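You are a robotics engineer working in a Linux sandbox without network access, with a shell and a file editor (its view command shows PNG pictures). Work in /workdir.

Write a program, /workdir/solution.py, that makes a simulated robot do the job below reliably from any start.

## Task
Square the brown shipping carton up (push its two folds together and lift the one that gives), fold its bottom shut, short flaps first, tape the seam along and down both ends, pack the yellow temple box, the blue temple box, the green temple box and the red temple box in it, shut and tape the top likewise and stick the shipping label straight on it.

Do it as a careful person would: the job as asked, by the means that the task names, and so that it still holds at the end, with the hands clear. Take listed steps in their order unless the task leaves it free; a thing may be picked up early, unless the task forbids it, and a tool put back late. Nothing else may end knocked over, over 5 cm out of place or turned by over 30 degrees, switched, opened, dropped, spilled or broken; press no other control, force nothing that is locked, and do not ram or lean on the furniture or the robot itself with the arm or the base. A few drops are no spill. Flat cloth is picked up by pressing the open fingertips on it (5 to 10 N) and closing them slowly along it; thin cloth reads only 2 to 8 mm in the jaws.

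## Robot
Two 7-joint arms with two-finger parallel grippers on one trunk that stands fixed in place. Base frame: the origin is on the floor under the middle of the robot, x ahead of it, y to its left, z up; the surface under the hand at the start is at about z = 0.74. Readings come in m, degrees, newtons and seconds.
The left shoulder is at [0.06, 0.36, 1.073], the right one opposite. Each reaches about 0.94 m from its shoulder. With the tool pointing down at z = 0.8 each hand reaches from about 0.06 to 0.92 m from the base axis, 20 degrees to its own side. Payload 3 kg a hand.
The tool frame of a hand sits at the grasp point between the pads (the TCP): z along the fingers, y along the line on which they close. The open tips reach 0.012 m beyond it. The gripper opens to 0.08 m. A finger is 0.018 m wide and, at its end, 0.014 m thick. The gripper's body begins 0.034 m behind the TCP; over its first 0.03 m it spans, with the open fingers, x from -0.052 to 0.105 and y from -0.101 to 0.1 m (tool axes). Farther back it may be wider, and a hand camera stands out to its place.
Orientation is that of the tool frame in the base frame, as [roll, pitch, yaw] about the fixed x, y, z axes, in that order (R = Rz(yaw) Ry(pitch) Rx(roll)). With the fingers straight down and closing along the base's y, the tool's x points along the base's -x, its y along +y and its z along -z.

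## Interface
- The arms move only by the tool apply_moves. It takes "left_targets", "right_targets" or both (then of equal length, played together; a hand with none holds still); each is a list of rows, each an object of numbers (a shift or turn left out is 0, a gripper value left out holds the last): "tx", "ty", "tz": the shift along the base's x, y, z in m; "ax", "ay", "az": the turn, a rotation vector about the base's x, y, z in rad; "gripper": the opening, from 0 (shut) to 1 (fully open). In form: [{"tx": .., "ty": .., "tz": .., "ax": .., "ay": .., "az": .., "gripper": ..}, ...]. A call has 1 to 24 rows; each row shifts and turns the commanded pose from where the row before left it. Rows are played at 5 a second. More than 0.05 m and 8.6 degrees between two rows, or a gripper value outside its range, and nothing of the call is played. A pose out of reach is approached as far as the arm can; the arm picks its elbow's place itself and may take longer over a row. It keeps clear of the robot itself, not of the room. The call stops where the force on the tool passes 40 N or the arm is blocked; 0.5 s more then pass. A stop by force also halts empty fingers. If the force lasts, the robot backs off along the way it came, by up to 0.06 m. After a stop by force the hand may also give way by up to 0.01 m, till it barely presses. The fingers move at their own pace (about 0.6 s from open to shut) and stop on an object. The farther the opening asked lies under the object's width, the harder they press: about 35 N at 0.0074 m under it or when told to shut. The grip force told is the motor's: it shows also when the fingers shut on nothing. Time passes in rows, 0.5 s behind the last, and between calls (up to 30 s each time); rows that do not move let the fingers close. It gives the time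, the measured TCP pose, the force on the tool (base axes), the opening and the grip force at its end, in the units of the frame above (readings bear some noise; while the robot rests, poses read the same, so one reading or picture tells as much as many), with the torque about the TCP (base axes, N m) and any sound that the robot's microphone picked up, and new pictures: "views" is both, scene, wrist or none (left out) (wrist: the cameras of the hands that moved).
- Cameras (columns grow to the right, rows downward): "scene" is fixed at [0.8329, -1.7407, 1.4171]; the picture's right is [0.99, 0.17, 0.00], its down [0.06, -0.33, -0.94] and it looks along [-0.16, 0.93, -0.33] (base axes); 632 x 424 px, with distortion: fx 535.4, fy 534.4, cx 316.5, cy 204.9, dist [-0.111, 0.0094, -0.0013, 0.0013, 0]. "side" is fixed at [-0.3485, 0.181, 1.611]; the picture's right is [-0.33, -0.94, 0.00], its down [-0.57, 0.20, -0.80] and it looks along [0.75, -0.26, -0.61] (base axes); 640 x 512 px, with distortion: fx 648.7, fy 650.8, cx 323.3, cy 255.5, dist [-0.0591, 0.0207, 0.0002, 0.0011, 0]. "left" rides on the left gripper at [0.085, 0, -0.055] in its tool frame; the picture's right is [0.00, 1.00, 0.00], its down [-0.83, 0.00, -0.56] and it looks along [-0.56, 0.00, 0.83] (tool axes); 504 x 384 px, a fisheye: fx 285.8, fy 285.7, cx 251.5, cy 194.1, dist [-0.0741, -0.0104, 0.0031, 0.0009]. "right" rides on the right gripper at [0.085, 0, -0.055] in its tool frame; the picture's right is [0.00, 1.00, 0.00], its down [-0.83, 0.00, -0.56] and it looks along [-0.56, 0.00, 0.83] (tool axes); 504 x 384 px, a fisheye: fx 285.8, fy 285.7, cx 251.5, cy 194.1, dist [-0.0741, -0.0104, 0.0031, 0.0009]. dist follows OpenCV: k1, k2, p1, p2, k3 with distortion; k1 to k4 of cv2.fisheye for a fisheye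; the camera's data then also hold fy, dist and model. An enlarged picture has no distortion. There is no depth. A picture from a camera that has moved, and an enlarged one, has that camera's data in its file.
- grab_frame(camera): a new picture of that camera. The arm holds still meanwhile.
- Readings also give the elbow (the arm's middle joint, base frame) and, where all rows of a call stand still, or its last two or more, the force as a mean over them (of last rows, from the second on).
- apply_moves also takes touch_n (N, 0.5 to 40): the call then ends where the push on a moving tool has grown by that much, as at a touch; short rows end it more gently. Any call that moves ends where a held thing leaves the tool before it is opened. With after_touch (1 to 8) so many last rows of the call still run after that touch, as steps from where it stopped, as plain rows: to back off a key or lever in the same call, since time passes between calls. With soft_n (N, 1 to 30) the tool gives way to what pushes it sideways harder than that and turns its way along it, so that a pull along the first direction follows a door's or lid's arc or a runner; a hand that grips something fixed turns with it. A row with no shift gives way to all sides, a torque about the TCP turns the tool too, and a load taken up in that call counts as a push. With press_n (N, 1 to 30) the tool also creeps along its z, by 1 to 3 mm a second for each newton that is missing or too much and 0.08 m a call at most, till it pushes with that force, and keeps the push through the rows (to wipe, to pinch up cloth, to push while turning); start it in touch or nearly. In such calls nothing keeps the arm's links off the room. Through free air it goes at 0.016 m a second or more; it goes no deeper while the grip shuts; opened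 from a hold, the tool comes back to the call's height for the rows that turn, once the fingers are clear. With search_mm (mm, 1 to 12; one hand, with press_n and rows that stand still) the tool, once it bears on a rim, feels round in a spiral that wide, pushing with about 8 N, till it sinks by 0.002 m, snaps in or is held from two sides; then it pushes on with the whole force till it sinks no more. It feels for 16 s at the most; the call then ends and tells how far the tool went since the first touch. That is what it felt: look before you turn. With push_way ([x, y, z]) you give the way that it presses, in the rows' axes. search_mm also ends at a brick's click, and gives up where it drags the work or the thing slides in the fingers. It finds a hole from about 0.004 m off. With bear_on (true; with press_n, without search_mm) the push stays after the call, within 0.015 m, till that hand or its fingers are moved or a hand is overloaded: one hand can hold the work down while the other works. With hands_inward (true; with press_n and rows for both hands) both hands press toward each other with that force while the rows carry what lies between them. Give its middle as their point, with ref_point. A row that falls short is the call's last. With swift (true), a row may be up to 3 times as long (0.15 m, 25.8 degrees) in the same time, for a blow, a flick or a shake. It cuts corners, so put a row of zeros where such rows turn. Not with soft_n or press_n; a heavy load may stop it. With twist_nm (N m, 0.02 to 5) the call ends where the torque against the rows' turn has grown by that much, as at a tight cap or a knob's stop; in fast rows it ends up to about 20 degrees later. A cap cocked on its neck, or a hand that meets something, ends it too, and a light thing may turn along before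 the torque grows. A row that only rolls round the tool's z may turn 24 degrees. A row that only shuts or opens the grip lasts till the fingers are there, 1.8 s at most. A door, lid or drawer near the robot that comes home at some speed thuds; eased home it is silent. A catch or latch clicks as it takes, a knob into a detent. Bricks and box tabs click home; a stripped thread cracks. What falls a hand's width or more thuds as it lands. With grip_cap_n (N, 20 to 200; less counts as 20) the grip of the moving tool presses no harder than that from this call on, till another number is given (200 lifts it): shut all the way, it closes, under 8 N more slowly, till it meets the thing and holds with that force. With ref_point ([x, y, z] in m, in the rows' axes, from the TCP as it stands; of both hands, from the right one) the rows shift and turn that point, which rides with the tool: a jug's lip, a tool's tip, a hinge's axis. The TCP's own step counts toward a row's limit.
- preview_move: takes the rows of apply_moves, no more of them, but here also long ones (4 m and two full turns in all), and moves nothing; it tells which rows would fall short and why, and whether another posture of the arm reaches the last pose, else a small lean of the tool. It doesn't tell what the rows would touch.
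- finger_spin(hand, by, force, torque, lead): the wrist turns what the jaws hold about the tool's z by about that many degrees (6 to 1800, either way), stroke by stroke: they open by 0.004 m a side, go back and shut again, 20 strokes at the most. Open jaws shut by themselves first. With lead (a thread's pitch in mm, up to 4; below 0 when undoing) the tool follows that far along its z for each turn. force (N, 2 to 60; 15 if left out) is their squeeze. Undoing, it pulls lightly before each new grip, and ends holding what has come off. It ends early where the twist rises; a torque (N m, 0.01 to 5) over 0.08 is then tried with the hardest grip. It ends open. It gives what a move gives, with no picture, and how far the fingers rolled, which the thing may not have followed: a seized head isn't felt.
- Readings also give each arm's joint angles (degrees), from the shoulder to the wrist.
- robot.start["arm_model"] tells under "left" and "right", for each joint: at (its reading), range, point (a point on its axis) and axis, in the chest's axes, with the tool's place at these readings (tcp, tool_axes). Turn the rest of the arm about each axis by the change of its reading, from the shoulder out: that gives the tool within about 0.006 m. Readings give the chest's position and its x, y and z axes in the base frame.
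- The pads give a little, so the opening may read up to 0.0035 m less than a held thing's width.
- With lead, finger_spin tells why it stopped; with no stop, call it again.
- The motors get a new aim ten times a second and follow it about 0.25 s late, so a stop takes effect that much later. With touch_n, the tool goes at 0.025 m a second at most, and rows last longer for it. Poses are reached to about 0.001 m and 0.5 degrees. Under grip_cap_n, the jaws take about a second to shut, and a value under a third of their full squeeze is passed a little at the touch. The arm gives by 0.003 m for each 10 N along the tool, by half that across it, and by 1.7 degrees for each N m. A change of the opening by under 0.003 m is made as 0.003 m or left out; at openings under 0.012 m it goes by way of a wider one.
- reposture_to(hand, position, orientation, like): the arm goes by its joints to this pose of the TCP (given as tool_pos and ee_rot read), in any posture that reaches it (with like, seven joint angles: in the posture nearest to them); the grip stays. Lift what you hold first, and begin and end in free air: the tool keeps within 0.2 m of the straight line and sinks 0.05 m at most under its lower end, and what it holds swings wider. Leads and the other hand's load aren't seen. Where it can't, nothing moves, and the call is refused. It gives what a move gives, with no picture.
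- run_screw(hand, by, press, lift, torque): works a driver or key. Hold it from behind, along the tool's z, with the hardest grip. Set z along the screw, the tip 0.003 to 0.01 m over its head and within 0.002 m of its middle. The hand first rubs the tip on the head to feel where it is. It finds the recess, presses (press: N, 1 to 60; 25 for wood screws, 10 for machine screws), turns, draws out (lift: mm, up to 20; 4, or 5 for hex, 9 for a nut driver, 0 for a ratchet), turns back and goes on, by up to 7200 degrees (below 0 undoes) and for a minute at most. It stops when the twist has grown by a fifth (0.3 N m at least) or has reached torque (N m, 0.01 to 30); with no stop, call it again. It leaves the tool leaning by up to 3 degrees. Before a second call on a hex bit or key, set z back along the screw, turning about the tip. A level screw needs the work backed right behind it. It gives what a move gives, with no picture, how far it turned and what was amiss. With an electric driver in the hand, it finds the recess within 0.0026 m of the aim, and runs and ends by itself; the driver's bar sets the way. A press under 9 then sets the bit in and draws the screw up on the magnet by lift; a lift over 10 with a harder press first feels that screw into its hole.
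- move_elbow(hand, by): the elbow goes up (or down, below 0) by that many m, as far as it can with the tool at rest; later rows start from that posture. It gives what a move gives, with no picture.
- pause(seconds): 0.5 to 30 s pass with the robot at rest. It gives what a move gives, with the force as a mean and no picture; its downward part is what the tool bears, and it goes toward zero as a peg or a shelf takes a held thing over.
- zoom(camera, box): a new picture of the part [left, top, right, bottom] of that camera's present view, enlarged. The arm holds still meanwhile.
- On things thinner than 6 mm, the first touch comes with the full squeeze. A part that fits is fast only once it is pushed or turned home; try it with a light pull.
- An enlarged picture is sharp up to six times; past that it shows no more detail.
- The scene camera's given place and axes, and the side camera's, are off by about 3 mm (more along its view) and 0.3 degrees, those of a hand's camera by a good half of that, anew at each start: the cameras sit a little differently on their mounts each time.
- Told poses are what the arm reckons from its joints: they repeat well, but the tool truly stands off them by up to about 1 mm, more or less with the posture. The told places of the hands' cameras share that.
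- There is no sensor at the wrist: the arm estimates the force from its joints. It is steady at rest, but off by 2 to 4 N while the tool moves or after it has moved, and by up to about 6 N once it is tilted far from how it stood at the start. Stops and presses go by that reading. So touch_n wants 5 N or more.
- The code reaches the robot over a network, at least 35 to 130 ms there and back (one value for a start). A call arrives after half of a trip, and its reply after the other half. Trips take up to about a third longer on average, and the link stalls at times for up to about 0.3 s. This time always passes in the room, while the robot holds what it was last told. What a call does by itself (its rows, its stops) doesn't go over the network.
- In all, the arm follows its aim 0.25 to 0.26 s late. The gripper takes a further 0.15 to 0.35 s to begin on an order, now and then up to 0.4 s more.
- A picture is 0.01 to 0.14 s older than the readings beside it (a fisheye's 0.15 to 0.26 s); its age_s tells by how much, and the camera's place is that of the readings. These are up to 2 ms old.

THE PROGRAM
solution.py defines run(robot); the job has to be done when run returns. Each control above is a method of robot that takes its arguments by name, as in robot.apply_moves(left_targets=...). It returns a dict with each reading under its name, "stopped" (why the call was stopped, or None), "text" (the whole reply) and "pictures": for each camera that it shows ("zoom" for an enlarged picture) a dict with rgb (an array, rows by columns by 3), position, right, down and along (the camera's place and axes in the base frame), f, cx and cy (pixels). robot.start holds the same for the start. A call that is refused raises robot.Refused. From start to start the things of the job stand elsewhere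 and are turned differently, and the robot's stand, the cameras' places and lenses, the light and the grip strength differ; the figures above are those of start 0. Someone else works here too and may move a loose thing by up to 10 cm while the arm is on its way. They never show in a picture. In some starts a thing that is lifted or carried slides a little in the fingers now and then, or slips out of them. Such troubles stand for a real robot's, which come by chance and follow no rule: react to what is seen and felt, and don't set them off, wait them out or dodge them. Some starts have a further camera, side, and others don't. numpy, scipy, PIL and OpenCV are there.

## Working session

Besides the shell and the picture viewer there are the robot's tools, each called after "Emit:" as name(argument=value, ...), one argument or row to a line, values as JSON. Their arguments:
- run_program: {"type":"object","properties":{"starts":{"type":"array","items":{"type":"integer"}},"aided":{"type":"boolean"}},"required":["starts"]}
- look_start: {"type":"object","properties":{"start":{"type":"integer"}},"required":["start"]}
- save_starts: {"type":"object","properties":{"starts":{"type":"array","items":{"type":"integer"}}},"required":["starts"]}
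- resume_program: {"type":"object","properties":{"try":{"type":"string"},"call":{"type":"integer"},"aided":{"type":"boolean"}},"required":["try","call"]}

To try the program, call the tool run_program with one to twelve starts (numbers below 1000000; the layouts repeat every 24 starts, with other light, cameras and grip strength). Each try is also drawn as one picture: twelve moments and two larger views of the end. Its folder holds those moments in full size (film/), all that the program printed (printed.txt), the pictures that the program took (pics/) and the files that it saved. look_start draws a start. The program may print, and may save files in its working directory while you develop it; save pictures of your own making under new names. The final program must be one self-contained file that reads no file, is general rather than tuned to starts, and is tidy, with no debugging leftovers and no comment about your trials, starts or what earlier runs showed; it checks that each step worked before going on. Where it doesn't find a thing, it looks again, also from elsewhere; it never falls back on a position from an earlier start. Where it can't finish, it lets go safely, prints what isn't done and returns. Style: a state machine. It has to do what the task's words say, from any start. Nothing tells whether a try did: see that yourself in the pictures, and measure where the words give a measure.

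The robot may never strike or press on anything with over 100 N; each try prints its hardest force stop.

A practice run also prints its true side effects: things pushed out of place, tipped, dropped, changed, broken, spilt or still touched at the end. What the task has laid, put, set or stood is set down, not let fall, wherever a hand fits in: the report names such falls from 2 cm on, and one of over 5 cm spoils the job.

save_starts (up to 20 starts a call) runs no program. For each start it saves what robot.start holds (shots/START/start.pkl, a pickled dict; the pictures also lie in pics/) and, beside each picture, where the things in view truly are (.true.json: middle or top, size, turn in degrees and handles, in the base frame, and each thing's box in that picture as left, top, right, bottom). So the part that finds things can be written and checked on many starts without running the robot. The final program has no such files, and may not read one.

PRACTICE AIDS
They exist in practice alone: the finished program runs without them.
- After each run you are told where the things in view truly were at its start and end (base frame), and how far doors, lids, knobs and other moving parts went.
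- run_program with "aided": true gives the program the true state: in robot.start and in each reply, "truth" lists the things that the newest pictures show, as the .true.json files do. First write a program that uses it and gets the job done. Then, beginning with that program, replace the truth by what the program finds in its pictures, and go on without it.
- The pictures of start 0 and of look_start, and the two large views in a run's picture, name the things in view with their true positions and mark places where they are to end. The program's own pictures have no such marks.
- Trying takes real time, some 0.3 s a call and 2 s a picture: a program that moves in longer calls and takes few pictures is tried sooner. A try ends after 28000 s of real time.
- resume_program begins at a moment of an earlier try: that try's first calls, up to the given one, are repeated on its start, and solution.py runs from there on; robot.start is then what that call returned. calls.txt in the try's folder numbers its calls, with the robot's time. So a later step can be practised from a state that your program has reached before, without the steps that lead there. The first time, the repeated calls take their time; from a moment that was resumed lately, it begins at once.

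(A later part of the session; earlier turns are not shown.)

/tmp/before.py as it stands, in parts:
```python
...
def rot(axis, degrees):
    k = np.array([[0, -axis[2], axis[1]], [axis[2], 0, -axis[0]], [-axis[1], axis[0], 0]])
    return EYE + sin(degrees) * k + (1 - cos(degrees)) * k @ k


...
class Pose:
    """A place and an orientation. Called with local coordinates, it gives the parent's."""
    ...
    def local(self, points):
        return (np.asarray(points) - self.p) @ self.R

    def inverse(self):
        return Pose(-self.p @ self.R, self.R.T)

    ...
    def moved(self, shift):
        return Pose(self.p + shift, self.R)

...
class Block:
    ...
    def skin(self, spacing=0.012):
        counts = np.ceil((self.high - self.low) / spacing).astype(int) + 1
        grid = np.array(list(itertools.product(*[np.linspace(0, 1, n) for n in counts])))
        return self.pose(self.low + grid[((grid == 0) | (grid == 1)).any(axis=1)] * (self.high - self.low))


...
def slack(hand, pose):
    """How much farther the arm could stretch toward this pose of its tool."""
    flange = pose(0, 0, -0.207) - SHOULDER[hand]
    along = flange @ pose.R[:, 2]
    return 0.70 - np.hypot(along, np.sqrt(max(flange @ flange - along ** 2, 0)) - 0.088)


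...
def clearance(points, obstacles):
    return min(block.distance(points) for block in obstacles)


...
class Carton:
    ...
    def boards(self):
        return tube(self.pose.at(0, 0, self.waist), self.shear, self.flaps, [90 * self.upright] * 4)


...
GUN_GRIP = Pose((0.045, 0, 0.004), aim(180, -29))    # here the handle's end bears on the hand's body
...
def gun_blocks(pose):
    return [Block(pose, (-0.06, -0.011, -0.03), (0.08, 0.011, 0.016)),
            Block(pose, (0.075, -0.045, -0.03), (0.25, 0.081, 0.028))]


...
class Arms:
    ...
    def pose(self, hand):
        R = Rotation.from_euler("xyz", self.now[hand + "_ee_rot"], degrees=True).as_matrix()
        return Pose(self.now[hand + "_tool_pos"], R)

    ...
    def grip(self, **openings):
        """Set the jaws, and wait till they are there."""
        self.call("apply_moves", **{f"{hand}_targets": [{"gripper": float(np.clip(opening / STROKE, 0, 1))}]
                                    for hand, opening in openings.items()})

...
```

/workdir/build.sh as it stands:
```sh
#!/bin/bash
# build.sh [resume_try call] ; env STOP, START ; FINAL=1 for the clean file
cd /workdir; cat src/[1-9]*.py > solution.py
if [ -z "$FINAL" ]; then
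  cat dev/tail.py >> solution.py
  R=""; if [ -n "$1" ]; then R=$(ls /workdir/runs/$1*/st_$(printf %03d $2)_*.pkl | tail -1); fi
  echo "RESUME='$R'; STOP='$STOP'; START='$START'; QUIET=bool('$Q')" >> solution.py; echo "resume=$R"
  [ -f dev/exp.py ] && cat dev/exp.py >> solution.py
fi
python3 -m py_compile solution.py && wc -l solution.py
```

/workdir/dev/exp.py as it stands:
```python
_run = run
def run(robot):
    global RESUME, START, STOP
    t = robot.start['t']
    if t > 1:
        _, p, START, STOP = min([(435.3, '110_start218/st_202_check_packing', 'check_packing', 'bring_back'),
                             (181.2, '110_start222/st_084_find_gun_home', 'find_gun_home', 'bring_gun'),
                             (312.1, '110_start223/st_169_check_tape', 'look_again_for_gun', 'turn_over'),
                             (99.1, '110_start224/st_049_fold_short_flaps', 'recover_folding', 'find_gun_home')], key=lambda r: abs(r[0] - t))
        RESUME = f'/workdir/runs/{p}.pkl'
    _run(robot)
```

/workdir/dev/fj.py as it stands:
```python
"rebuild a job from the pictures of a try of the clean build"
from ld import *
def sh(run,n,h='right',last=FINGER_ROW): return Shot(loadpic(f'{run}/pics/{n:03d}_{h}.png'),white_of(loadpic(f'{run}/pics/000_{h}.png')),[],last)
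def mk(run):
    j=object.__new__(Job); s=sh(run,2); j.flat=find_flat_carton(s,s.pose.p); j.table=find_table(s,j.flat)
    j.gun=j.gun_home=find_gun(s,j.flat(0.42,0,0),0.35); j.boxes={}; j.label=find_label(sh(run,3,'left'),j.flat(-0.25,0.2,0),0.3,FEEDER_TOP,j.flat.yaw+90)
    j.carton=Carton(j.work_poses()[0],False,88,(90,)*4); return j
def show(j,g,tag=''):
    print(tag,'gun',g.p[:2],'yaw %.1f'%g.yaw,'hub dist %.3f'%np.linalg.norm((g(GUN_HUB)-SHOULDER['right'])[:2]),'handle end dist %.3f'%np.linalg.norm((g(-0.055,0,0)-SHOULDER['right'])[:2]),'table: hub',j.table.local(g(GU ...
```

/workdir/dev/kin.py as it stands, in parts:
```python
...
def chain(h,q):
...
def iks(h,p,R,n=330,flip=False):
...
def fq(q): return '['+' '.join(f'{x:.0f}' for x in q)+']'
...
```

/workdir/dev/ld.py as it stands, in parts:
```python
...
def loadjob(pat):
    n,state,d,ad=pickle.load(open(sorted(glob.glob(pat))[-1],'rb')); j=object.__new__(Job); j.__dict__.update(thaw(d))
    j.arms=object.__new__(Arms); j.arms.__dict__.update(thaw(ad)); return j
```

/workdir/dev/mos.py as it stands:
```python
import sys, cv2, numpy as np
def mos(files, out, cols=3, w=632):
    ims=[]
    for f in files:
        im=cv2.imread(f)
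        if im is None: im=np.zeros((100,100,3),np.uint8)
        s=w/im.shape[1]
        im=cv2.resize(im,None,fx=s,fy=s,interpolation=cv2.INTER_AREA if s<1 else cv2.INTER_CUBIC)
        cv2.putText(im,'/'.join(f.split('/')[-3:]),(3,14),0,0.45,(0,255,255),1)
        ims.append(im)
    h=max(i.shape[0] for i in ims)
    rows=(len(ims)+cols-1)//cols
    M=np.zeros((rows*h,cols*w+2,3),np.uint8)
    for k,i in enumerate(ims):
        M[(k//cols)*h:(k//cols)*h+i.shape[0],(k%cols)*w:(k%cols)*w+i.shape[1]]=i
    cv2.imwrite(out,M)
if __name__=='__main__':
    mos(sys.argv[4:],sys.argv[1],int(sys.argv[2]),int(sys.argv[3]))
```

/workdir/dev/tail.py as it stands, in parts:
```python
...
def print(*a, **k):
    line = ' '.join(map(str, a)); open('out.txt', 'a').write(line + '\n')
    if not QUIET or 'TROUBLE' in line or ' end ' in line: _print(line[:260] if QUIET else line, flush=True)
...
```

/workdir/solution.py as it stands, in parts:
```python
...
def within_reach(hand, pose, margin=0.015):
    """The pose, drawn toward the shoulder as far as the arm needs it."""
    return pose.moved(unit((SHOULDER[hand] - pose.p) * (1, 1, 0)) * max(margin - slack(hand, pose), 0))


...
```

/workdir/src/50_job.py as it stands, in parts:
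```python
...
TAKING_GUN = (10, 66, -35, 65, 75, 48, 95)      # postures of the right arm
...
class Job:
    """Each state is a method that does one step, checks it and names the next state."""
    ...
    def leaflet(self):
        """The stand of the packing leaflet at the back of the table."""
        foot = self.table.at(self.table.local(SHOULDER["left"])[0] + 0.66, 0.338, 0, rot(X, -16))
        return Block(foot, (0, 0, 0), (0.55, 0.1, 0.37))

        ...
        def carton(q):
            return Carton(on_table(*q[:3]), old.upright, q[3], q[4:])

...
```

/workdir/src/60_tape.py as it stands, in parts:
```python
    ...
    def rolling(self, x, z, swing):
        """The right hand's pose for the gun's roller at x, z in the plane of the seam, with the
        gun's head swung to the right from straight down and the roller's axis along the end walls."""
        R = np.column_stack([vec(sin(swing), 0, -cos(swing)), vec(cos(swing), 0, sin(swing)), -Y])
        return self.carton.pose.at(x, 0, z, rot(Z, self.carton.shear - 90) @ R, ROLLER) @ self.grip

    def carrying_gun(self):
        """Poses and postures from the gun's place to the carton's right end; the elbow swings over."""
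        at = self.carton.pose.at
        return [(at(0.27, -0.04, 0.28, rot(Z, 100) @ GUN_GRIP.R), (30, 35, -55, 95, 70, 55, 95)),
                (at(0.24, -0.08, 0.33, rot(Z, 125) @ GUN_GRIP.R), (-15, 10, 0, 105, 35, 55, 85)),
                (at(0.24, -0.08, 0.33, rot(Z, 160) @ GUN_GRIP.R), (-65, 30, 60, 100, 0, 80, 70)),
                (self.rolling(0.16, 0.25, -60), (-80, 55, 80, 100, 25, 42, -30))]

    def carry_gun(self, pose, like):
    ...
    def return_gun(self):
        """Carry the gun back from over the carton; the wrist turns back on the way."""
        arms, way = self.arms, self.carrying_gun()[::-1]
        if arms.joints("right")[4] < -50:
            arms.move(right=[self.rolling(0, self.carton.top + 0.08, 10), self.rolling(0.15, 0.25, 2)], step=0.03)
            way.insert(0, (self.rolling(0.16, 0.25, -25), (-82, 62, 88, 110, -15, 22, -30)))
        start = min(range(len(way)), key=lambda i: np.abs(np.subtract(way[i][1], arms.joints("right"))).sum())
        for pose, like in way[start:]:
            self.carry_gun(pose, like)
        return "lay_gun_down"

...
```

Emit:
resume_program(
  try="109_start222",
  call=84,
)

```text
start 222: the program ran to its end; ended at 256 s after 36 calls; force stops 0; side effects: ship carton back bottom is still touched; ship carton front bottom is still touched; ship gun is still touched; picture: runs/113_start222/film.png
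truly, at the start (base frame, m): yellow temple box middle [0.541, -0.151, 0.757], turned 47.0 degrees; brown shipping carton inside top [0.629, -0.294, 0.828], turned -45.0 degrees; blue temple box middle [0.46, -0.143, 0.757], turned -134.0 degrees; green temple box middle [0.645, -0.045, 0.757], turned 23.0 degrees; red temple box middle [0.536, 0.006, 0.757], turned 40.0 degrees; shipping label middle [0.689, 0.113, 0.815], turned -43.0 degrees; brown shipping carton left bottom flap middle [0.572, -0.3, 0.749], turned to 0.0 degrees (shut 90.0, open 0.0); brown shipping carton front bottom flap middle [0.594, -0.328, 0.742], turned to 0.0 degrees (shut 90.0, open 0.0); label feeder middle [0.706, 0.133, 0.777], turned -43.0 degrees; brown shipping carton back bottom flap middle [0.714, -0.449, 0.752], turned to 0.0 degrees (shut 90.0, open 0.0); brown shipping carton left wall middle [0.637, -0.237, 0.749], turned to 2.0 degrees (shut 90.0, open 0.0); brown shipping carton right bottom flap middle [0.741, -0.471, 0.745], turned to -0.0 degrees (shut 90.0, open 0.0); brown shipping carton back wall middle [0.78, -0.383, 0.752], turned to 178.0 degrees (shut 90.0, open 0.0); brown shipping carton right wall middle [0.805, -0.409, 0.745], turned to 2.0 degrees (shut 90.0, open 0.0); brown shipping carton left top flap middle [0.701, -0.174, 0.749], turned to 0.0 degrees (shut 90.0, open 0.0); brown shipping carton front top flap middle [0.728, -0.196, 0.742], turned to 0.0 degrees (shut 90.0, open 0.0)
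truly, at the end (base frame, m): brown shipping carton middle [0.614, -0.325, 0.876], turned -54.0 degrees; yellow temple box middle [0.54, -0.15, 0.757], turned 48.0 degrees; brown shipping carton inside top [0.684, -0.275, 0.921], turned -54.0 degrees; blue temple box middle [0.46, -0.143, 0.757], turned -134.0 degrees; green temple box middle [0.645, -0.045, 0.757], turned 23.0 degrees; red temple box middle [0.536, 0.006, 0.757], turned 40.0 degrees; shipping label middle [0.689, 0.113, 0.815], turned -43.0 degrees; brown shipping carton left bottom flap middle [0.639, -0.214, 0.923], turned to 90.0 degrees (shut 90.0, open 0.0); brown shipping carton left wall middle [0.615, -0.178, 0.876], turned to 87.7 degrees (shut 90.0, open 0.0); red tape gun middle [0.886, -0.537, 0.868], turned 21.0 degrees; brown shipping carton front bottom flap middle [0.649, -0.3, 0.927], turned to 90.3 degrees (shut 90.0, open 0.0); brown shipping carton back bottom flap middle [0.724, -0.254, 0.927], turned to 90.3 degrees (shut 90.0, open 0.0); brown shipping carton back wall middle [0.759, -0.229, 0.876], turned to 92.3 degrees (shut 90.0, open 0.0); brown shipping carton left top flap middle [0.615, -0.178, 0.786], turned to -0.6 degrees (shut 90.0, open 0.0); brown shipping carton right bottom flap middle [0.733, -0.34, 0.923], turned to 90.0 degrees (shut 90.0, open 0.0); brown shipping carton back top flap middle [0.757, -0.23, 0.783], turned to 2.3 degrees (shut 90.0, open 0.0)
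truly, parts that move: brown shipping carton left bottom flap turns from 90 (shut) to 0 (open) degrees: 0 at the start, 0 to 90 on the way, 90 at the end; brown shipping carton front bottom flap turns from 90 (shut) to 0 (open) degrees: 0 at the start, 0 to 90.3 on the way, 90.3 at the end; brown shipping carton back bottom flap turns from 90 (shut) to 0 (open) degrees: 0 at the start, 0 to 90.3 on the way, 90.3 at the end; brown shipping carton left wall turns from 90 (shut) to 0 (open) degrees: 2 at the start, 2 to 88 on the way, 87.7 at the end; brown shipping carton right bottom flap turns from 90 (shut) to 0 (open) degrees: -0 at the start, -0 to 90 on the way, 90 at the end; brown shipping carton back wall turns from 90 (shut) to 0 (open) degrees: 178 at the start, 92 to 178 on the way, 92.3 at the end; brown shipping carton right wall turns from 90 (shut) to 0 (open) degrees: 2 at the start, 2 to 88 on the way, 87.7 at the end; brown shipping carton left top flap turns from 90 (shut) to 0 (open) degrees: 0 at the start, -0.6 to 0 on the way, -0.6 at the end
84 find_gun_home t=181 real=0
  86 gun y54 moved[-3 -2 0] slack-153 s0.89 
86 take_gun t=184 real=7
86 shift_gun t=184 real=7
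  86-93 tow 2 from[926 -608 802] to[904 -640 802] slack-19
  97 gun y53 moved[-0 -8 0] slack-152 s0.89 
97 take_gun t=208 real=66
97 shift_gun t=208 real=66
  97-104 tow 4 from[962 -447 809] to[879 -477 809] slack-22
  108 gun y57 moved[-34 -83 0] slack-98 s0.84 
108 take_gun t=232 real=123
108 shift_gun t=232 real=123
  114 gun y20 moved[-73 -86 0] slack12 s0.81 
114 take_gun t=245 real=150
  120 inhand d[1 0 0] piv0.0 s0.53 w21.8 grip29 
120 end bring_gun real=176 ['tape its bottom', 'pack the boxes', 'fold its top', 'tape its top', 'put the tape gun back', 'stick the label on straight'] {'take_gun': 4}
```

Emit:
resume_program(
  try="109_start223",
  call=161,
)

```text
start 223: the program ran to its end; ended at 416 s after 62 calls; force stops 0; side effects: none; picture: runs/114_start223/film.png
truly, at the start (base frame, m): brown shipping carton middle [0.645, -0.168, 0.742], turned -45.0 degrees; yellow temple box middle [0.457, -0.094, 0.757], turned 47.0 degrees; brown shipping carton inside top [0.613, -0.2, 0.828], turned -45.0 degrees; blue temple box middle [0.4, -0.018, 0.757], turned -88.0 degrees; green temple box middle [0.564, 0.012, 0.757], turned 46.0 degrees; red temple box middle [0.507, 0.068, 0.757], turned 43.0 degrees; shipping label middle [0.634, 0.139, 0.815], turned -45.0 degrees; brown shipping carton left bottom flap middle [0.556, -0.207, 0.749], turned to 0.0 degrees (shut 90.0, open 0.0); label feeder middle [0.653, 0.158, 0.777], turned -45.0 degrees; brown shipping carton front bottom flap middle [0.578, -0.235, 0.742], turned to 0.0 degrees (shut 90.0, open 0.0); brown shipping carton left wall middle [0.62, -0.144, 0.749], turned to 2.0 degrees (shut 90.0, open 0.0); brown shipping carton back bottom flap middle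 [0.699, -0.355, 0.752], turned to 0.0 degrees (shut 90.0, open 0.0); brown shipping carton back wall middle [0.765, -0.289, 0.752], turned to 178.0 degrees (shut 90.0, open 0.0); brown shipping carton left top flap middle [0.684, -0.08, 0.749], turned to 0.0 degrees (shut 90.0, open 0.0); brown shipping carton right bottom flap middle [0.726, -0.377, 0.745], turned to -0.0 degrees (shut 90.0, open 0.0); brown shipping carton front top flap middle [0.711, -0.102, 0.742], turned to 0.0 degrees (shut 90.0, open 0.0)
truly, at the end (base frame, m): brown shipping carton middle [0.552, -0.266, 0.876], turned -54.0 degrees; yellow temple box middle [0.457, -0.094, 0.757], turned 47.0 degrees; brown shipping carton inside top [0.622, -0.215, 0.921], turned -54.0 degrees; blue temple box middle [0.4, -0.018, 0.757], turned -88.0 degrees; green temple box middle [0.564, 0.012, 0.757], turned 46.0 degrees; red temple box middle [0.507, 0.068, 0.757], turned 43.0 degrees; shipping label middle [0.634, 0.139, 0.815], turned -45.0 degrees; brown shipping carton front bottom flap middle [0.587, -0.241, 0.927], turned to 90.2 degrees (shut 90.0, open 0.0); brown shipping carton right bottom flap middle [0.671, -0.281, 0.923], turned to 90.0 degrees (shut 90.0, open 0.0); brown shipping carton right wall middle [0.695, -0.317, 0.876], turned to 88.0 degrees (shut 90.0, open 0.0); brown shipping carton back bottom flap middle [0.661, -0.194, 0.927], turned to 90.2 degrees (shut 90.0, open 0.0); brown shipping carton left bottom flap middle [0.577, -0.154, 0.923], turned to 90.0 degrees (shut 90.0, open 0.0); brown shipping carton front top flap middle [0.552, -0.265, 0.783], turned to 1.0 degrees (shut 90.0, open 0.0); brown shipping carton right top flap middle [0.695, -0.317, 0.787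], turned to -0.0 degrees (shut 90.0, open 0.0)
truly, parts that move: brown shipping carton left bottom flap turns from 90 (shut) to 0 (open) degrees: 0 at the start, -0.4 to 130.3 on the way, 90 at the end; brown shipping carton front bottom flap turns from 90 (shut) to 0 (open) degrees: 0 at the start, -1.4 to 90.3 on the way, 90.2 at the end; brown shipping carton left wall turns from 90 (shut) to 0 (open) degrees: 2 at the start, 2 to 131.8 on the way, 88 at the end; brown shipping carton back bottom flap turns from 90 (shut) to 0 (open) degrees: 0 at the start, -5.3 to 90.3 on the way, 90.2 at the end; brown shipping carton back wall turns from 90 (shut) to 0 (open) degrees: 178 at the start, 48.2 to 178 on the way, 92 at the end; brown shipping carton left top flap turns from 90 (shut) to 0 (open) degrees: 0 at the start, -0.4 to 0 on the way, -0.3 at the end; brown shipping carton right bottom flap turns from 90 (shut) to 0 (open) degrees: -0 at the start, -0.4 to 132.8 on the way, 90 at the end; brown shipping carton front top flap turns from 90 (shut) to 0 (open) degrees: 0 at the start, -0.1 to 1.1 on the way, 1 at the end
169 look_again_for_gun t=312 real=0
  174 see d[-4 -2] y-54.5 sh88 fl[90 90 90 90] s0.91
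180 TROUBLE look_again_for_gun the tape gun can't be seen ['look_again_for_gun:1532', 'sg:2221']
  180   l[-218 -36 478] F[0 -0 2] w0 e1 r[146 12 340] F[1 1 2] w79 e1
180 recover_taping t=333 real=38
181 look_again_for_gun t=335 real=40
  186 see d[0 0] y-54.7 sh88 fl[90 90 90 90] s0.91
192 TROUBLE look_again_for_gun the tape gun can't be seen ['look_again_for_gun:1532', 'sg:2221']
  192   l[-222 -39 478] F[1 0 0] w0 e1 r[146 12 340] F[1 1 3] w79 e1
192 recover_taping t=352 real=69
193 look_again_for_gun t=354 real=71
  198 see d[1 -0] y-54.7 sh88 fl[89 90 90 90] s0.91
204 TROUBLE look_again_for_gun the tape gun can't be seen ['look_again_for_gun:1532', 'sg:2221']
  204   l[-222 -38 478] F[1 -0 2] w0 e0 r[145 12 340] F[2 2 2] w79 e1
204 recover_taping t=371 real=102
205 look_again_for_gun t=373 real=104
  210 see d[-0 -0] y-54.7 sh88 fl[89 90 90 90] s0.90
216 TROUBLE look_again_for_gun the tape gun can't be seen ['look_again_for_gun:1532', 'sg:2221']
  216   l[-222 -38 478] F[1 -0 1] w0 e1 r[145 11 340] F[3 2 1] w79 e1
216 recover_taping t=391 real=132
217 look_again_for_gun t=392 real=134
  222 see d[-1 1] y-54.6 sh88 fl[89 90 90 90] s0.91
228 TROUBLE look_again_for_gun the tape gun can't be seen ['look_again_for_gun:1532', 'sg:2221']
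  228   l[-221 -38 478] F[-0 0 1] w0 e0 r[146 12 340] F[1 1 2] w79 e1
228 give_up t=410 real=161
231 end None real=167 ['tape its bottom', 'pack the boxes', 'fold its top', 'tape its top', 'put the tape gun back', 'stick the label on straight'] {}
```

Emit:
resume_program(
  try="109_start218",
  call=218,
)

```text
start 218: the program ran to its end; ended at 647 s after 103 calls; force stops 0; side effects: none; picture: runs/115_start218/film.png
truly, at the start (base frame, m): brown shipping carton middle [0.645, -0.168, 0.742], turned -45.0 degrees; yellow temple box middle [0.473, -0.083, 0.757], turned -141.0 degrees; brown shipping carton inside top [0.613, -0.2, 0.828], turned -45.0 degrees; blue temple box middle [0.378, -0.023, 0.757], turned -103.0 degrees; green temple box middle [0.564, 0.012, 0.757], turned 46.0 degrees; red temple box middle [0.538, 0.08, 0.757], turned -135.0 degrees; shipping label middle [0.634, 0.139, 0.815], turned -45.0 degrees; label feeder middle [0.653, 0.158, 0.777], turned -45.0 degrees; brown shipping carton left bottom flap middle [0.556, -0.207, 0.749], turned to 0.0 degrees (shut 90.0, open 0.0); brown shipping carton front bottom flap middle [0.578, -0.235, 0.742], turned to 0.0 degrees (shut 90.0, open 0.0); brown shipping carton left wall middle [0.62, -0.144, 0.749], turned to 2.0 degrees (shut 90.0, open 0.0); brown shipping carton back bottom flap middle [0.699, -0.355, 0.752], turned to 0.0 degrees (shut 90.0, open 0.0); brown shipping carton left top flap middle [0.684, -0.08, 0.749], turned to 0.0 degrees (shut 90.0, open 0.0); brown shipping carton back wall middle [0.765, -0.289, 0.752], turned to 178.0 degrees (shut 90.0, open 0.0); brown shipping carton right bottom flap middle [0.726, -0.377, 0.745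], turned to -0.0 degrees (shut 90.0, open 0.0); brown shipping carton front top flap middle [0.711, -0.102, 0.742], turned to 0.0 degrees (shut 90.0, open 0.0)
truly, at the end (base frame, m): brown shipping carton middle [0.758, -0.256, 0.792], turned -81.0 degrees; yellow temple box middle [0.672, -0.176, 0.764], turned -168.0 degrees; brown shipping carton inside top [0.672, -0.269, 0.748], turned -81.0 degrees; blue temple box middle [0.701, -0.364, 0.764], turned -172.0 degrees; green temple box middle [0.696, -0.323, 0.764], turned 8.0 degrees; red temple box middle [0.687, -0.251, 0.762], turned 9.0 degrees; shipping label middle [0.634, 0.139, 0.815], turned -45.0 degrees; brown shipping carton front top flap middle [0.759, -0.256, 0.886], turned to -1.4 degrees (shut 90.0, open 0.0); brown shipping carton back top flap middle [0.588, -0.289, 0.886], turned to 1.1 degrees (shut 90.0, open 0.0); brown shipping carton right top flap middle [0.691, -0.393, 0.882], turned to 0.0 degrees (shut 90.0, open 0.0); brown shipping carton left top flap middle [0.653, -0.152, 0.882], turned to -0.6 degrees (shut 90.0, open 0.0); brown shipping carton back wall middle [0.587, -0.289, 0.792], turned to 92.1 degrees (shut 90.0, open 0.0); brown shipping carton right wall middle [0.691, -0.393, 0.792], turned to 87.9 degrees (shut 90.0, open 0.0); brown shipping carton left wall middle [0.654, -0.152, 0.792], turned to 87.9 degrees (shut 90.0, open 0.0); brown shipping carton front bottom flap middle [0.715, -0.263, 0.742], turned to 90.0 degrees (shut 90.0, open 0.0); brown shipping carton right bottom flap middle [0.683, -0.35, 0.745], turned to 89.7 degrees (shut 90.0, open 0.0)
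truly, parts that move: brown shipping carton left bottom flap turns from 90 (shut) to 0 (open) degrees: 0 at the start, -0.7 to 130.2 on the way, 89.7 at the end; brown shipping carton front bottom flap turns from 90 (shut) to 0 (open) degrees: 0 at the start, -1.5 to 90.3 on the way, 90 at the end; brown shipping carton left wall turns from 90 (shut) to 0 (open) degrees: 2 at the start, 2 to 133.1 on the way, 87.9 at the end; brown shipping carton back bottom flap turns from 90 (shut) to 0 (open) degrees: 0 at the start, -5.3 to 90.4 on the way, 90 at the end; brown shipping carton left top flap turns from 90 (shut) to 0 (open) degrees: 0 at the start, -0.7 to 0 on the way, -0.6 at the end; brown shipping carton back wall turns from 90 (shut) to 0 (open) degrees: 178 at the start, 46.9 to 178 on the way, 92.1 at the end; brown shipping carton right bottom flap turns from 90 (shut) to 0 (open) degrees: -0 at the start, -0.8 to 133 on the way, 89.7 at the end; brown shipping carton front top flap turns from 90 (shut) to 0 (open) degrees: 0 at the start, -3.4 to 1.4 on the way, -1.4 at the end
202 check_packing t=435 real=0
  205 see d[-14 -8] y-78.3 sh92 fl[1 1 1 1] s0.83
  205 inside  | true 
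205 pick_box t=443 real=13
  207 boxes y b g r
  209 boxes y b g r
213 place_box t=460 real=42
  216 held c[7 -0 10] tilt6 s0.91 w42 
  216 see d[1 0] y-78.7 sh92 fl[1 1 1 1] s0.87
229 check_packing t=493 real=95
  231 see d[-3 3] y-80.1 sh91 fl[1 0 1 0] s0.83
  231 inside y[-89 -41] | true 
231 pick_box t=495 real=100
  233 boxes b g r
  235 boxes b g
239 place_box t=510 real=123
  242 held c[7 -0 9] tilt7 s0.72 w42 
  242 see d[-0 -0] y-80.0 sh92 fl[1 -0 1 0] s0.92
255 check_packing t=545 real=180
  257 see d[1 2] y-79.9 sh92 fl[0 -0 0 -0] s0.80
  257 inside y[-121 -70] b[71 115] | true 
257 pick_box t=546 real=184
  259 boxes g r
  261 boxes g r
265 place_box t=562 real=203
  268 held c[5 -0 10] tilt7 s0.76 w42 
  268 see d[0 0] y-80.0 sh92 fl[0 -0 0 -0] s0.89
281 check_packing t=596 real=259
  283 see d[8 3] y-80.7 sh92 fl[0 -0 -0 -0] s0.80
  283 inside y[-120 -70] b[74 115] g[30 73] | true 
283 pick_box t=597 real=263
  285 boxes r
  288 boxes r
292 place_box t=617 real=284
  296 held c[6 -0 9] tilt7 s0.83 w42 
  296 see d[-0 -1] y-80.7 sh92 fl[-0 -0 -0 -0] s0.91
303 check_packing t=645 real=326
  305 see d[-0 2] y-81.1 sh92 fl[0 -0 -0 -0] s0.83
  305 inside y[-121 -71] b[74 115] g[30 74] r[-40 3] | true 
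305 end bring_back real=331 ['fold its top', 'tape its top', 'put the tape gun back', 'stick the label on straight'] {'pick_box': 4}
```

```bash
cd /workdir; grep -B1 reposture runs/115_start218/log.txt | cut -c1-130; ls runs/114_start223/pics | grep png | tr '\n' ' '; python3 dev/mos.py dev/m.png 2 500 $(ls runs/114_start223/pics/*_right.png | sed -n '3,5p') runs/114_start223/film/$(ls runs/114_start223/film | tail -1)
```

```text
203 apply_moves t=438.2 r[713 -272 1095] F[-1 1 -0] w53.8 q[-131 -47 112 71 38 99 -24] E[281 -219 1267]    |  
204 reposture_to t=442.6 r[712 -272 1095] F[1 1 1] w53.8 q[-0 28 12 74 -6 90 -1] E[282 -345 1312]    |  
199_left.png 200_right.png 202_right.png 204_right.png 206_right.png 212_left.png 213_right.png 215_right.png 217_right.png 219_right.png 225_left.png 226_right.png 228_right.png 230_right.png 232_right.png 237_left.png 238_right.png 241_right.png 243_right.png 245_right.png 250_left.png 251_right.png 253_right.png 256_right.png 258_right.png 
```

View /workdir/dev/m.png

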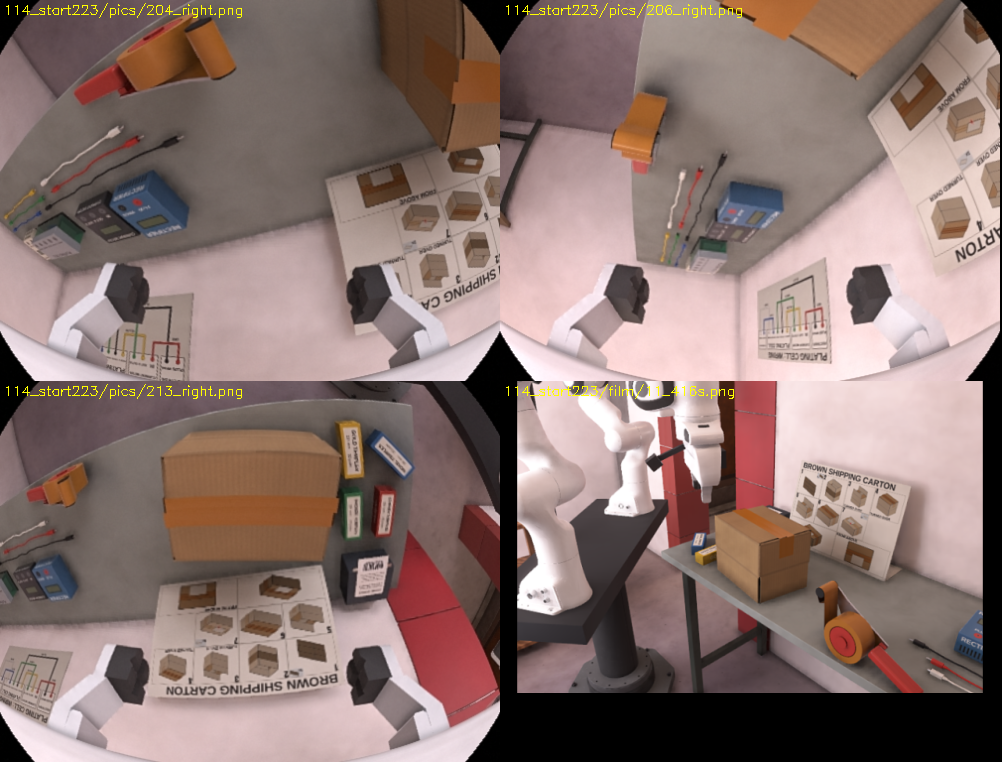

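```bash
cd /workdir; for d in runs/0[7-9]* runs/10[0-9]*; do f=$d/printed.txt; [ -f $f ] || continue; l=$(grep -E "(take_gun|bring_gun|return_gun|lay_gun_down|tape_seam|tape_left_end|tape_right_end):? .*(left the tool|left the jaws|not in the jaws)" $f | sed -E 's/^[0-9]+ TROUBLE //; s/ stopped.*left the tool[^[]*/ left/' | cut -c1-70 | tr '\n' '|'); [ -n "$l" ] && echo "$(basename $d) $l => $(grep -E '^Not done|packed, taped| end ' $f | tail -1 | sed -E 's/real=[0-9]+//' | cut -c1-50)"; done; ls -d runs/0[7-9]* runs/10[0-9]* | wc -l
```

```text
075_start9 take_gun left['take_gun:1056', 'move:643']| => 668 end None  [] {'take_gun': 4, 'pick_box': 7}
081_start60 take_gun left['take_gun:1115', 'move:668']| => 504 end None  [] {'take_gun': 3, 'pick_box': 4}
085_start141 return_gun left['return_gun:1308', 'carry_gun:1185']| => 303 end None  ['tape its bottom', 'pack the boxes'
089_start144 return_gun left['return_gun:1308', 'carry_gun:1185']| => 203 end None  ['tape its bottom', 'pack the boxes'
089_start161 take_gun left['take_gun:1145', 'move:692']| => 151 end None  ['tape its bottom', 'pack the boxes'
090_start144 return_gun left['return_gun:1308', 'carry_gun:2101']| => 355 end None  ['tape its bottom', 'pack the boxes'
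092_start180 return_gun: left| => Not done: tape its bottom; pack the boxes; fold it
105_start182 bring_gun left['bring_gun:1294', 'carry_gun:1289']| => 557 end None  [] {'take_gun': 5, 'pick_box': 6, 's
105_start186 take_gun left['take_gun:1249', 'move:710']| => 537 end None  [] {'take_gun': 4, 'pick_box': 6}
107_start199 bring_gun left['bring_gun:1294', 'carry_gun:1289']| => 522 end None  [] {'take_gun': 5, 'pick_box': 4}
108_start210 take_gun: left| => The carton is packed, taped and labelled.
109_start223 return_gun: left| => Not done: tape its bottom; pack the boxes; fold it
153
```

```bash
cd /workdir; grep -n "def find_gun" -A32 src/30_vision.py; ls runs/109_start223/film; python3 - <<'E'
import cv2,glob,numpy as np
fs=sorted(glob.glob('/workdir/runs/109_start223/film/*.png'))
for f in fs: print(f[-14:],end=' ')
E
```

```text
298:def find_gun(shot, near, reach):
299-    plan = Plan(shot, vec(*near[:2], TABLE_Z + 0.04), reach)
300-    mask = np.maximum(plan.evidence("red"), plan.evidence("orange")) > 0.3
301-    for blob in plan.blobs(cv2.dilate(mask.astype(np.uint8), np.ones((7, 7), np.uint8))):
302-        blob &= mask
303-        orange, red = blob & (plan.hue > 45), blob & (plan.hue < 22)
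304-        if min(orange.sum(), red.sum()) * plan.CELL ** 2 < 0.001:
305-            continue
306-        roll = plan.points[orange].mean(axis=0)
307-        away = plan.points[red] - roll
308-        handle = away[np.linalg.norm(away, axis=1) > 0.08]
309-        if len(handle) < 50:
310-            continue
311-        guess = on_table(*roll[:2], bearing(-handle.mean(axis=0)) - 12, GUN_HEIGHT).at(-0.13, -0.027, 0)
312-        found, score = fit(gun_sights(shot, guess), lambda q: gun_shapes(on_table(*q, GUN_HEIGHT)),
313-                           (*guess.p[:2], guess.yaw), (0.015, 0.015, 6))
314-        if score > 0.4:
315-            return on_table(*found, GUN_HEIGHT)
316-    return None
317-
318-
00_0s.png
01_33s.png
02_52s.png
03_78s.png
04_107s.png
05_136s.png
06_168s.png
07_215s.png
08_271s.png
09_343s.png
10_407s.png
11_487s.png
film/00_0s.png ilm/01_33s.png ilm/02_52s.png ilm/03_78s.png lm/04_107s.png lm/05_136s.png lm/06_168s.png lm/07_215s.png lm/08_271s.png lm/09_343s.png lm/10_407s.png lm/11_487s.png 
```

```bash
cd /workdir; python3 - <<'E'
import cv2,glob,numpy as np
ims=[]
for r,k in (('085_start141',-1),('089_start144',-1),('090_start144',-1),('092_start180',-1),('109_start223',9),('114_start223',-1)):
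    f=sorted(glob.glob(f'runs/{r}/film/*.png'))[k]; im=cv2.imread(f); h,w=im.shape[:2]
    im=cv2.resize(im,(420,int(420*h/w)),interpolation=cv2.INTER_AREA); im=cv2.copyMakeBorder(im,0,max(0,290-im.shape[0]),0,0,0)[:290]
    cv2.putText(im,r,(3,14),0,0.5,(0,0,255),1); ims.append(im)
cv2.imwrite('dev/m.png',np.vstack([np.hstack(ims[:3]),np.hstack(ims[3:])]))
E
for r in 085_start141 089_start144 090_start144; do grep -B3 "left the tool" runs/$r/log.txt | cut -c1-120; echo; done; sed -n 153,161p runs/109_start223/calls.txt | tr '\n' ';'
```

```text
22 reposture_to t=44.4 r[583 -370 879] F[2 0 2] w36.0 q[-45 17 37 138 99 34 -58]    | Lw22  
23 apply_moves t=46.5 r[626 -327 809] F[2 0 2] w36.0 q[-37 34 35 126 108 26 -70]    | Lw22  
24 apply_moves t=47.8 r[626 -327 810] F[2 0 2] w15.9 q[-37 34 35 126 108 26 -71]    | Kb-2 Lw20  
25 apply_moves t=49.1 r[630 -322 852] F[1 1 1] w15.1 q[-38 28 37 128 105 26 -63]  stopped in row 4 (right hand): the hel
--
158 apply_moves t=314.6 r[494 -30 1193] F[-1 1 -3] w21.9 q[-74 44 125 140 -110 53 56] snap   | Kb90 Kt2 Fb90 Lb90 Lw88 R
159 apply_moves t=318.5 r[736 -369 1180] F[1 -1 -1] w21.9 q[-80 77 100 114 -79 33 3]    | Kb90 Fb90 Lb90 Lw88 Rb90  cart
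160 reposture_to t=320.9 r[788 -445 1147] F[3 0 -1] w21.9 q[-76 62 86 101 -13 29 -30]    | Kb90 Fb90 Lb90 Lw88 Rb90  car
161 reposture_to t=322.9 r[827 -504 1058] F[2 0 4] w0.0 q[-64 66 69 78 22 51 -34] thud stopped (right hand): the held th

21 reposture_to t=41.6 r[582 -461 878] F[-3 0 1] w36.0 q[-48 20 26 132 71 46 -49]    | Lw21  
22 apply_moves t=43.8 r[615 -411 807] F[-2 -1 1] w36.0 q[-42 33 28 126 77 36 -56]    | Lw21  
23 apply_moves t=45.0 r[615 -411 807] F[-2 0 1] w16.2 q[-42 33 28 126 78 36 -56]    | Kb-3 Lw19  
24 apply_moves t=46.4 r[619 -405 850] F[-0 0 -1] w15.2 q[-42 27 29 128 76 38 -50]  stopped in row 4 (right hand): the he
--
160 apply_moves t=310.1 r[453 -61 1193] F[-3 1 -4] w22.0 q[-80 53 132 149 -109 58 54] snap   | Kb90 Kt2 Fb90 Lb90 Lw88 R
161 apply_moves t=313.7 r[696 -399 1180] F[-4 1 -4] w21.8 q[-88 81 103 120 -78 36 -0]    | Kb90 Kt2 Fb90 Lb90 Lw88 Rb90 
162 reposture_to t=316.0 r[749 -477 1147] F[-1 -0 -2] w21.8 q[-85 63 90 107 -13 31 -32]    | Kb90 Fb90 Lb90 Lw88 Rb90  c
163 reposture_to t=317.9 r[788 -535 1057] F[-5 -1 2] w0.0 q[-72 65 71 84 22 53 -36] thud stopped (right hand): the held 

173 grab_frame t=None     | Kb90 Fb90 Lb90 Lw88 Rb90  cart[0 -2] 1.6
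174 reposture_to t=321.9 r[779 -520 1078] F[-2 1 -4] w21.8 q[-76 64 76 92 14 46 -37]    | Kb90 Fb90 Lb90 Lw88 Rb90  cart
175 grab_frame t=None     | Kb90 Fb90 Lb90 Lw88 Rb90  cart[0 -2] 1.6
176 reposture_to t=323.2 r[788 -535 1057] F[-3 2 2] w0.0 q[-73 67 73 85 18 52 -33]  stopped (right hand): the held thing

153 295.1 s apply_moves;154 296.2 s apply_moves;155 297.4 s apply_moves;156 298.7 s apply_moves;157 300.7 s apply_moves;158 304.4 s apply_moves;159 308.7 s apply_moves;160 311.1 s reposture_to;161 312.1 s apply_moves;
```

View /workdir/dev/m.png

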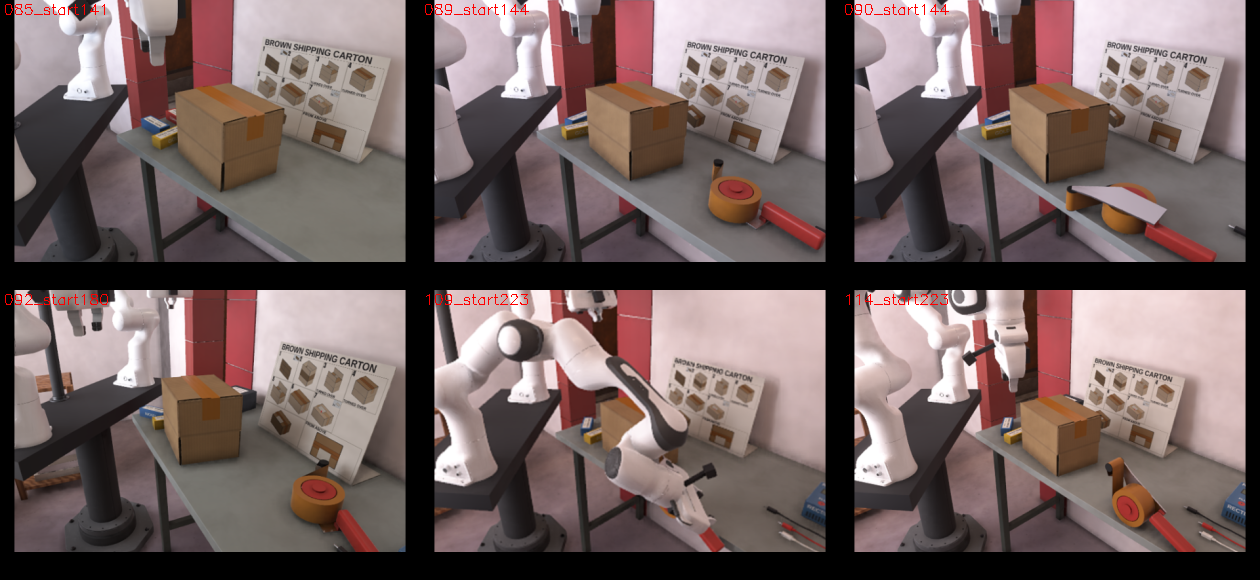

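```bash
cd /workdir; python3 - <<'E'
def sub(f,a,b):
    s=open(f).read(); assert s.count(a)==1,(f,a,s.count(a)); open(f,'w').write(s.replace(a,b))
f='src/60_tape.py'
sub(f,'''    def carrying_gun(self):
        """Poses and postures from the gun's place to the carton's right end; the elbow swings over."""
        at = self.carton.pose.at
        return [(at(0.27, -0.04, 0.28, rot(Z, 100) @ GUN_GRIP.R), (30, 35, -55, 95, 70, 55, 95)),
                (at(0.24, -0.08, 0.33, rot(Z, 125) @ GUN_GRIP.R), (-15, 10, 0, 105, 35, 55, 85)),
                (at(0.24, -0.08, 0.33, rot(Z, 160) @ GUN_GRIP.R), (-65, 30, 60, 100, 0, 80, 70)),
                (self.rolling(0.16, 0.25, -60), (-80, 55, 80, 100, 25, 42, -30))]
''','''    def off_the_edge(self, pose, most=0.07):
        """A pose of the right hand, shifted away from the table's edge as far as the arm reaches with ease."""
        poses = (pose.moved(self.carton.pose.R[:, 1] * shift) for shift in np.linspace(most, 0, 8))
        return next((shifted for shifted in poses if slack("right", shifted) > 0.025), pose)

    def carrying_gun(self):
        """Poses and postures from the gun's place to the carton's right end; the elbow swings over."""

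        def level(x, y, z, yaw, most):
            return self.off_the_edge(self.carton.pose.at(x, y, z, rot(Z, yaw) @ GUN_GRIP.R), most)

        return [(level(0.27, -0.04, 0.28, 100, 0.03), (30, 35, -55, 95, 70, 55, 95)),
                (level(0.24, -0.08, 0.33, 125, 0.07), (-15, 10, 0, 105, 35, 55, 85)),
                (level(0.24, -0.08, 0.33, 160, 0.1), (-65, 30, 60, 100, 0, 80, 70)),
                (self.off_the_edge(self.rolling(0.16, 0.25, -60)), (-80, 55, 80, 100, 25, 42, -30))]
''')
sub(f,"way.insert(0, (self.rolling(0.16, 0.25, -25), (-82,","way.insert(0, (self.off_the_edge(self.rolling(0.16, 0.25, -25), 0.05), (-82,")
E
cat > dev/cg.py <<'E'
import kin
from fj import *
def ik(p,like):
    Q=kin.iks('right',p.p,p.R)
    return Q[((Q-like)**2).sum(1).argmin()] if len(Q) else None
new=Job.off_the_edge
for pat in ('110_start223/st_157*','110_start222/st_*return_gun*','110_start224/st_*return_gun*','107_start19[2-5]/st_[34]*return_gun*'):
  j=loadjob('/workdir/runs/'+pat); print(pat,j.carton.pose.p[:2],j.carton.upright)
  for name,fn in (('old',lambda s,p,m=0:p),('new',new)):
    Job.off_the_edge=fn
    way=[(j.rolling(0.15,0.25,2),(-84,78,100,117,-78,34,2)),(j.off_the_edge(j.rolling(0.16,0.25,-25),0.05),(-82,62,88,110,-15,22,-30))]+j.carrying_gun()[::-1]+[((j.gun_place@j.grip).moved(Z*0.09),TAKING_GUN)]
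    Qs=[ik(p,np.array(l)) for p,l in way]; o=[]
    for a,b in zip(Qs,Qs[1:]):
        if a is None or b is None: o.append('X'); continue
        P,R=kin.chain('right',np.linspace(a,b,12)); gs=[Pose(p[-1],r)@j.grip.inverse() for p,r in zip(P,R)]
        ty=min(j.table.local(g(0.115,0.02,0))[1] for g in gs)
        pts=[np.vstack([b.skin() for b in gun_blocks(g)]) for g in gs]
        o.append('y%.0f c%.0f l%.0f'%(ty*1000,1000*min(clearance(p,j.carton.boards()) for p in pts),1000*min(clearance(p,[j.leaflet()]) for p in pts)))
    print(' ',name,' | '.join(o)); print('     ',' '.join(kin.fq(q) if q is not None else 'X' for q in Qs[1:-1]))
E
cd dev; python3 cg.py
```

```text
110_start223/st_157* [ 0.627 -0.222] False
  old y92 c34 l250 | y85 c44 l238 | y36 c2 l238 | y36 c55 l181 | y73 c50 l144 | y123 c72 l-4
      [-79 62 87 103 -13 29 -30] [-67 67 70 81 20 50 -34] [-56 41 56 80 -6 86 71] [-15 17 -1 98 32 67 79] [30 34 -53 98 62 61 87]
  new y103 c29 l205 | y141 c47 l171 | y78 c0 l171 | y78 c64 l120 | y142 c43 l106 | y152 c75 l-4
      [-69 63 84 95 -15 29 -28] [-54 71 69 67 17 51 -30] [-47 46 54 70 -8 88 74] [-12 26 -0 86 32 67 85] [31 39 -55 92 66 64 89]
110_start222/st_*return_gun* [ 0.691 -0.271] False
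  old y103 c23 l238 | y96 c49 l227 | X | X | y85 c47 l132 | y135 c69 l58
      [-66 67 83 80 -15 40 -33] [-41 81 67 28 10 74 -26] X [-19 33 -0 74 30 75 81] [16 49 -51 74 67 72 90]
  new y115 c17 l194 | y96 c49 l194 | X | X | y115 c51 l103 | y157 c72 l57
      [-56 69 80 69 -16 42 -32] [-41 81 67 28 10 74 -26] X [-18 37 1 67 30 76 84] [14 52 -49 67 67 72 94]
110_start224/st_*return_gun* [ 0.618 -0.257] False
  old y126 c29 l227 | y122 c43 l209 | y62 c3 l209 | y62 c66 l157 | y102 c50 l104 | y159 c71 l8
      [-76 66 87 95 -14 38 -34] [-60 71 69 67 16 62 -32] [-50 46 52 67 -9 94 65] [-17 23 -2 89 31 73 74] [24 39 -52 90 64 69 82]
  new y132 c24 l179 | y122 c41 l179 | y62 c3 l209 | y62 c74 l98 | y172 c45 l70 | y189 c74 l6
      [-67 65 84 88 -13 38 -33] [-60 71 69 67 16 62 -32] [-50 46 52 67 -9 94 65] [-16 31 3 78 29 74 81] [24 41 -51 85 64 69 85]
107_start19[2-5]/st_[34]*return_gun* [ 0.622 -0.224] True
  old y71 c119 l268 | y64 c91 l257 | y17 c70 l257 | y17 c133 l200 | y51 c133 l167 | y95 c141 l-3
      [-83 62 89 107 -13 29 -30] [-71 65 72 86 21 49 -35] [-63 34 58 91 -1 80 72] [-14 12 -3 107 34 62 81] [34 29 -56 105 61 56 89]
  new y84 c116 l225 | y119 c95 l192 | y100 c72 l185 | y100 c148 l125 | y119 c127 l134 | y124 c136 l-3
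      [-73 62 85 99 -13 29 -29] [-58 70 69 72 18 50 -31] [-47 45 53 71 -6 84 79] [-12 20 -1 95 33 63 87] [34 34 -56 100 64 58 91]
```

```bash
cd /workdir; python3 - <<'E'
def sub(f,a,b):
    s=open(f).read(); assert s.count(a)==1,(f,a,s.count(a)); open(f,'w').write(s.replace(a,b))
f='src/60_tape.py'
sub(f,'''        poses = (pose.moved(self.carton.pose.R[:, 1] * shift) for shift in np.linspace(most, 0, 8))
        return next((shifted for shifted in poses if slack("right", shifted) > 0.025), pose)
''','''        poses = (pose.moved(self.carton.pose.R @ (Y + Z / 4) * shift) for shift in np.linspace(most, 0, 8))
        return next((there for there in poses if slack("right", there) > 0.025), within_reach("right", pose, 0))
''')
E
cd dev; python3 cg.py | grep -A1 "new"; cd ..; rm dev/exp.py; FINAL=1 ./build.sh; awk 'length>120' solution.py | wc -l; python3 -m pyflakes solution.py 2>&1 | head; cp -r src hist/src_116
```

```text
  new y103 c32 l209 | y140 c55 l185 | y78 c7 l185 | y78 c84 l126 | y142 c53 l107 | y152 c81 l-4
      [-69 62 84 94 -13 30 -28] [-56 70 70 69 16 51 -29] [-47 45 53 68 -7 90 74] [-15 25 4 85 29 69 87] [30 37 -53 92 64 63 90]
--
  new y115 c19 l198 | y86 c36 l198 | y36 c-1 l237 | y36 c78 l152 | y115 c63 l106 | y157 c76 l57
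      [-55 67 80 68 -14 43 -32] [-53 75 68 53 14 63 -29] [-43 53 50 53 -11 98 69] [-17 37 -1 66 31 77 84] [13 50 -46 67 64 71 95]
--
  new y132 c29 l183 | y122 c44 l183 | y62 c3 l209 | y62 c81 l103 | y172 c59 l71 | y189 c80 l6
      [-67 65 85 87 -14 39 -32] [-60 71 69 67 16 62 -32] [-50 46 52 67 -9 94 65] [-16 30 3 76 29 76 82] [22 40 -49 85 62 68 86]
--
  new y84 c120 l228 | y119 c105 l197 | y100 c89 l191 | y100 c165 l127 | y119 c141 l136 | y124 c138 l-3
      [-73 62 86 98 -14 30 -28] [-58 68 69 71 18 51 -30] [-46 45 54 68 -7 87 80] [-12 19 -1 94 32 65 88] [34 32 -55 100 62 58 92]
2133 solution.py
0
python3.13: No module named pyflakes
```

```bash
cd /workdir; sed -i 's/self.off_the_edge(self.rolling(0.16, 0.25, -60))/self.off_the_edge(self.rolling(0.16, 0.26, -60))/' src/60_tape.py; FINAL=1 ./build.sh; rm -rf hist/src_116; cp -r src hist/src_116; grep -c "0.26, -60" solution.py
```

```text
2133 solution.py
1
```

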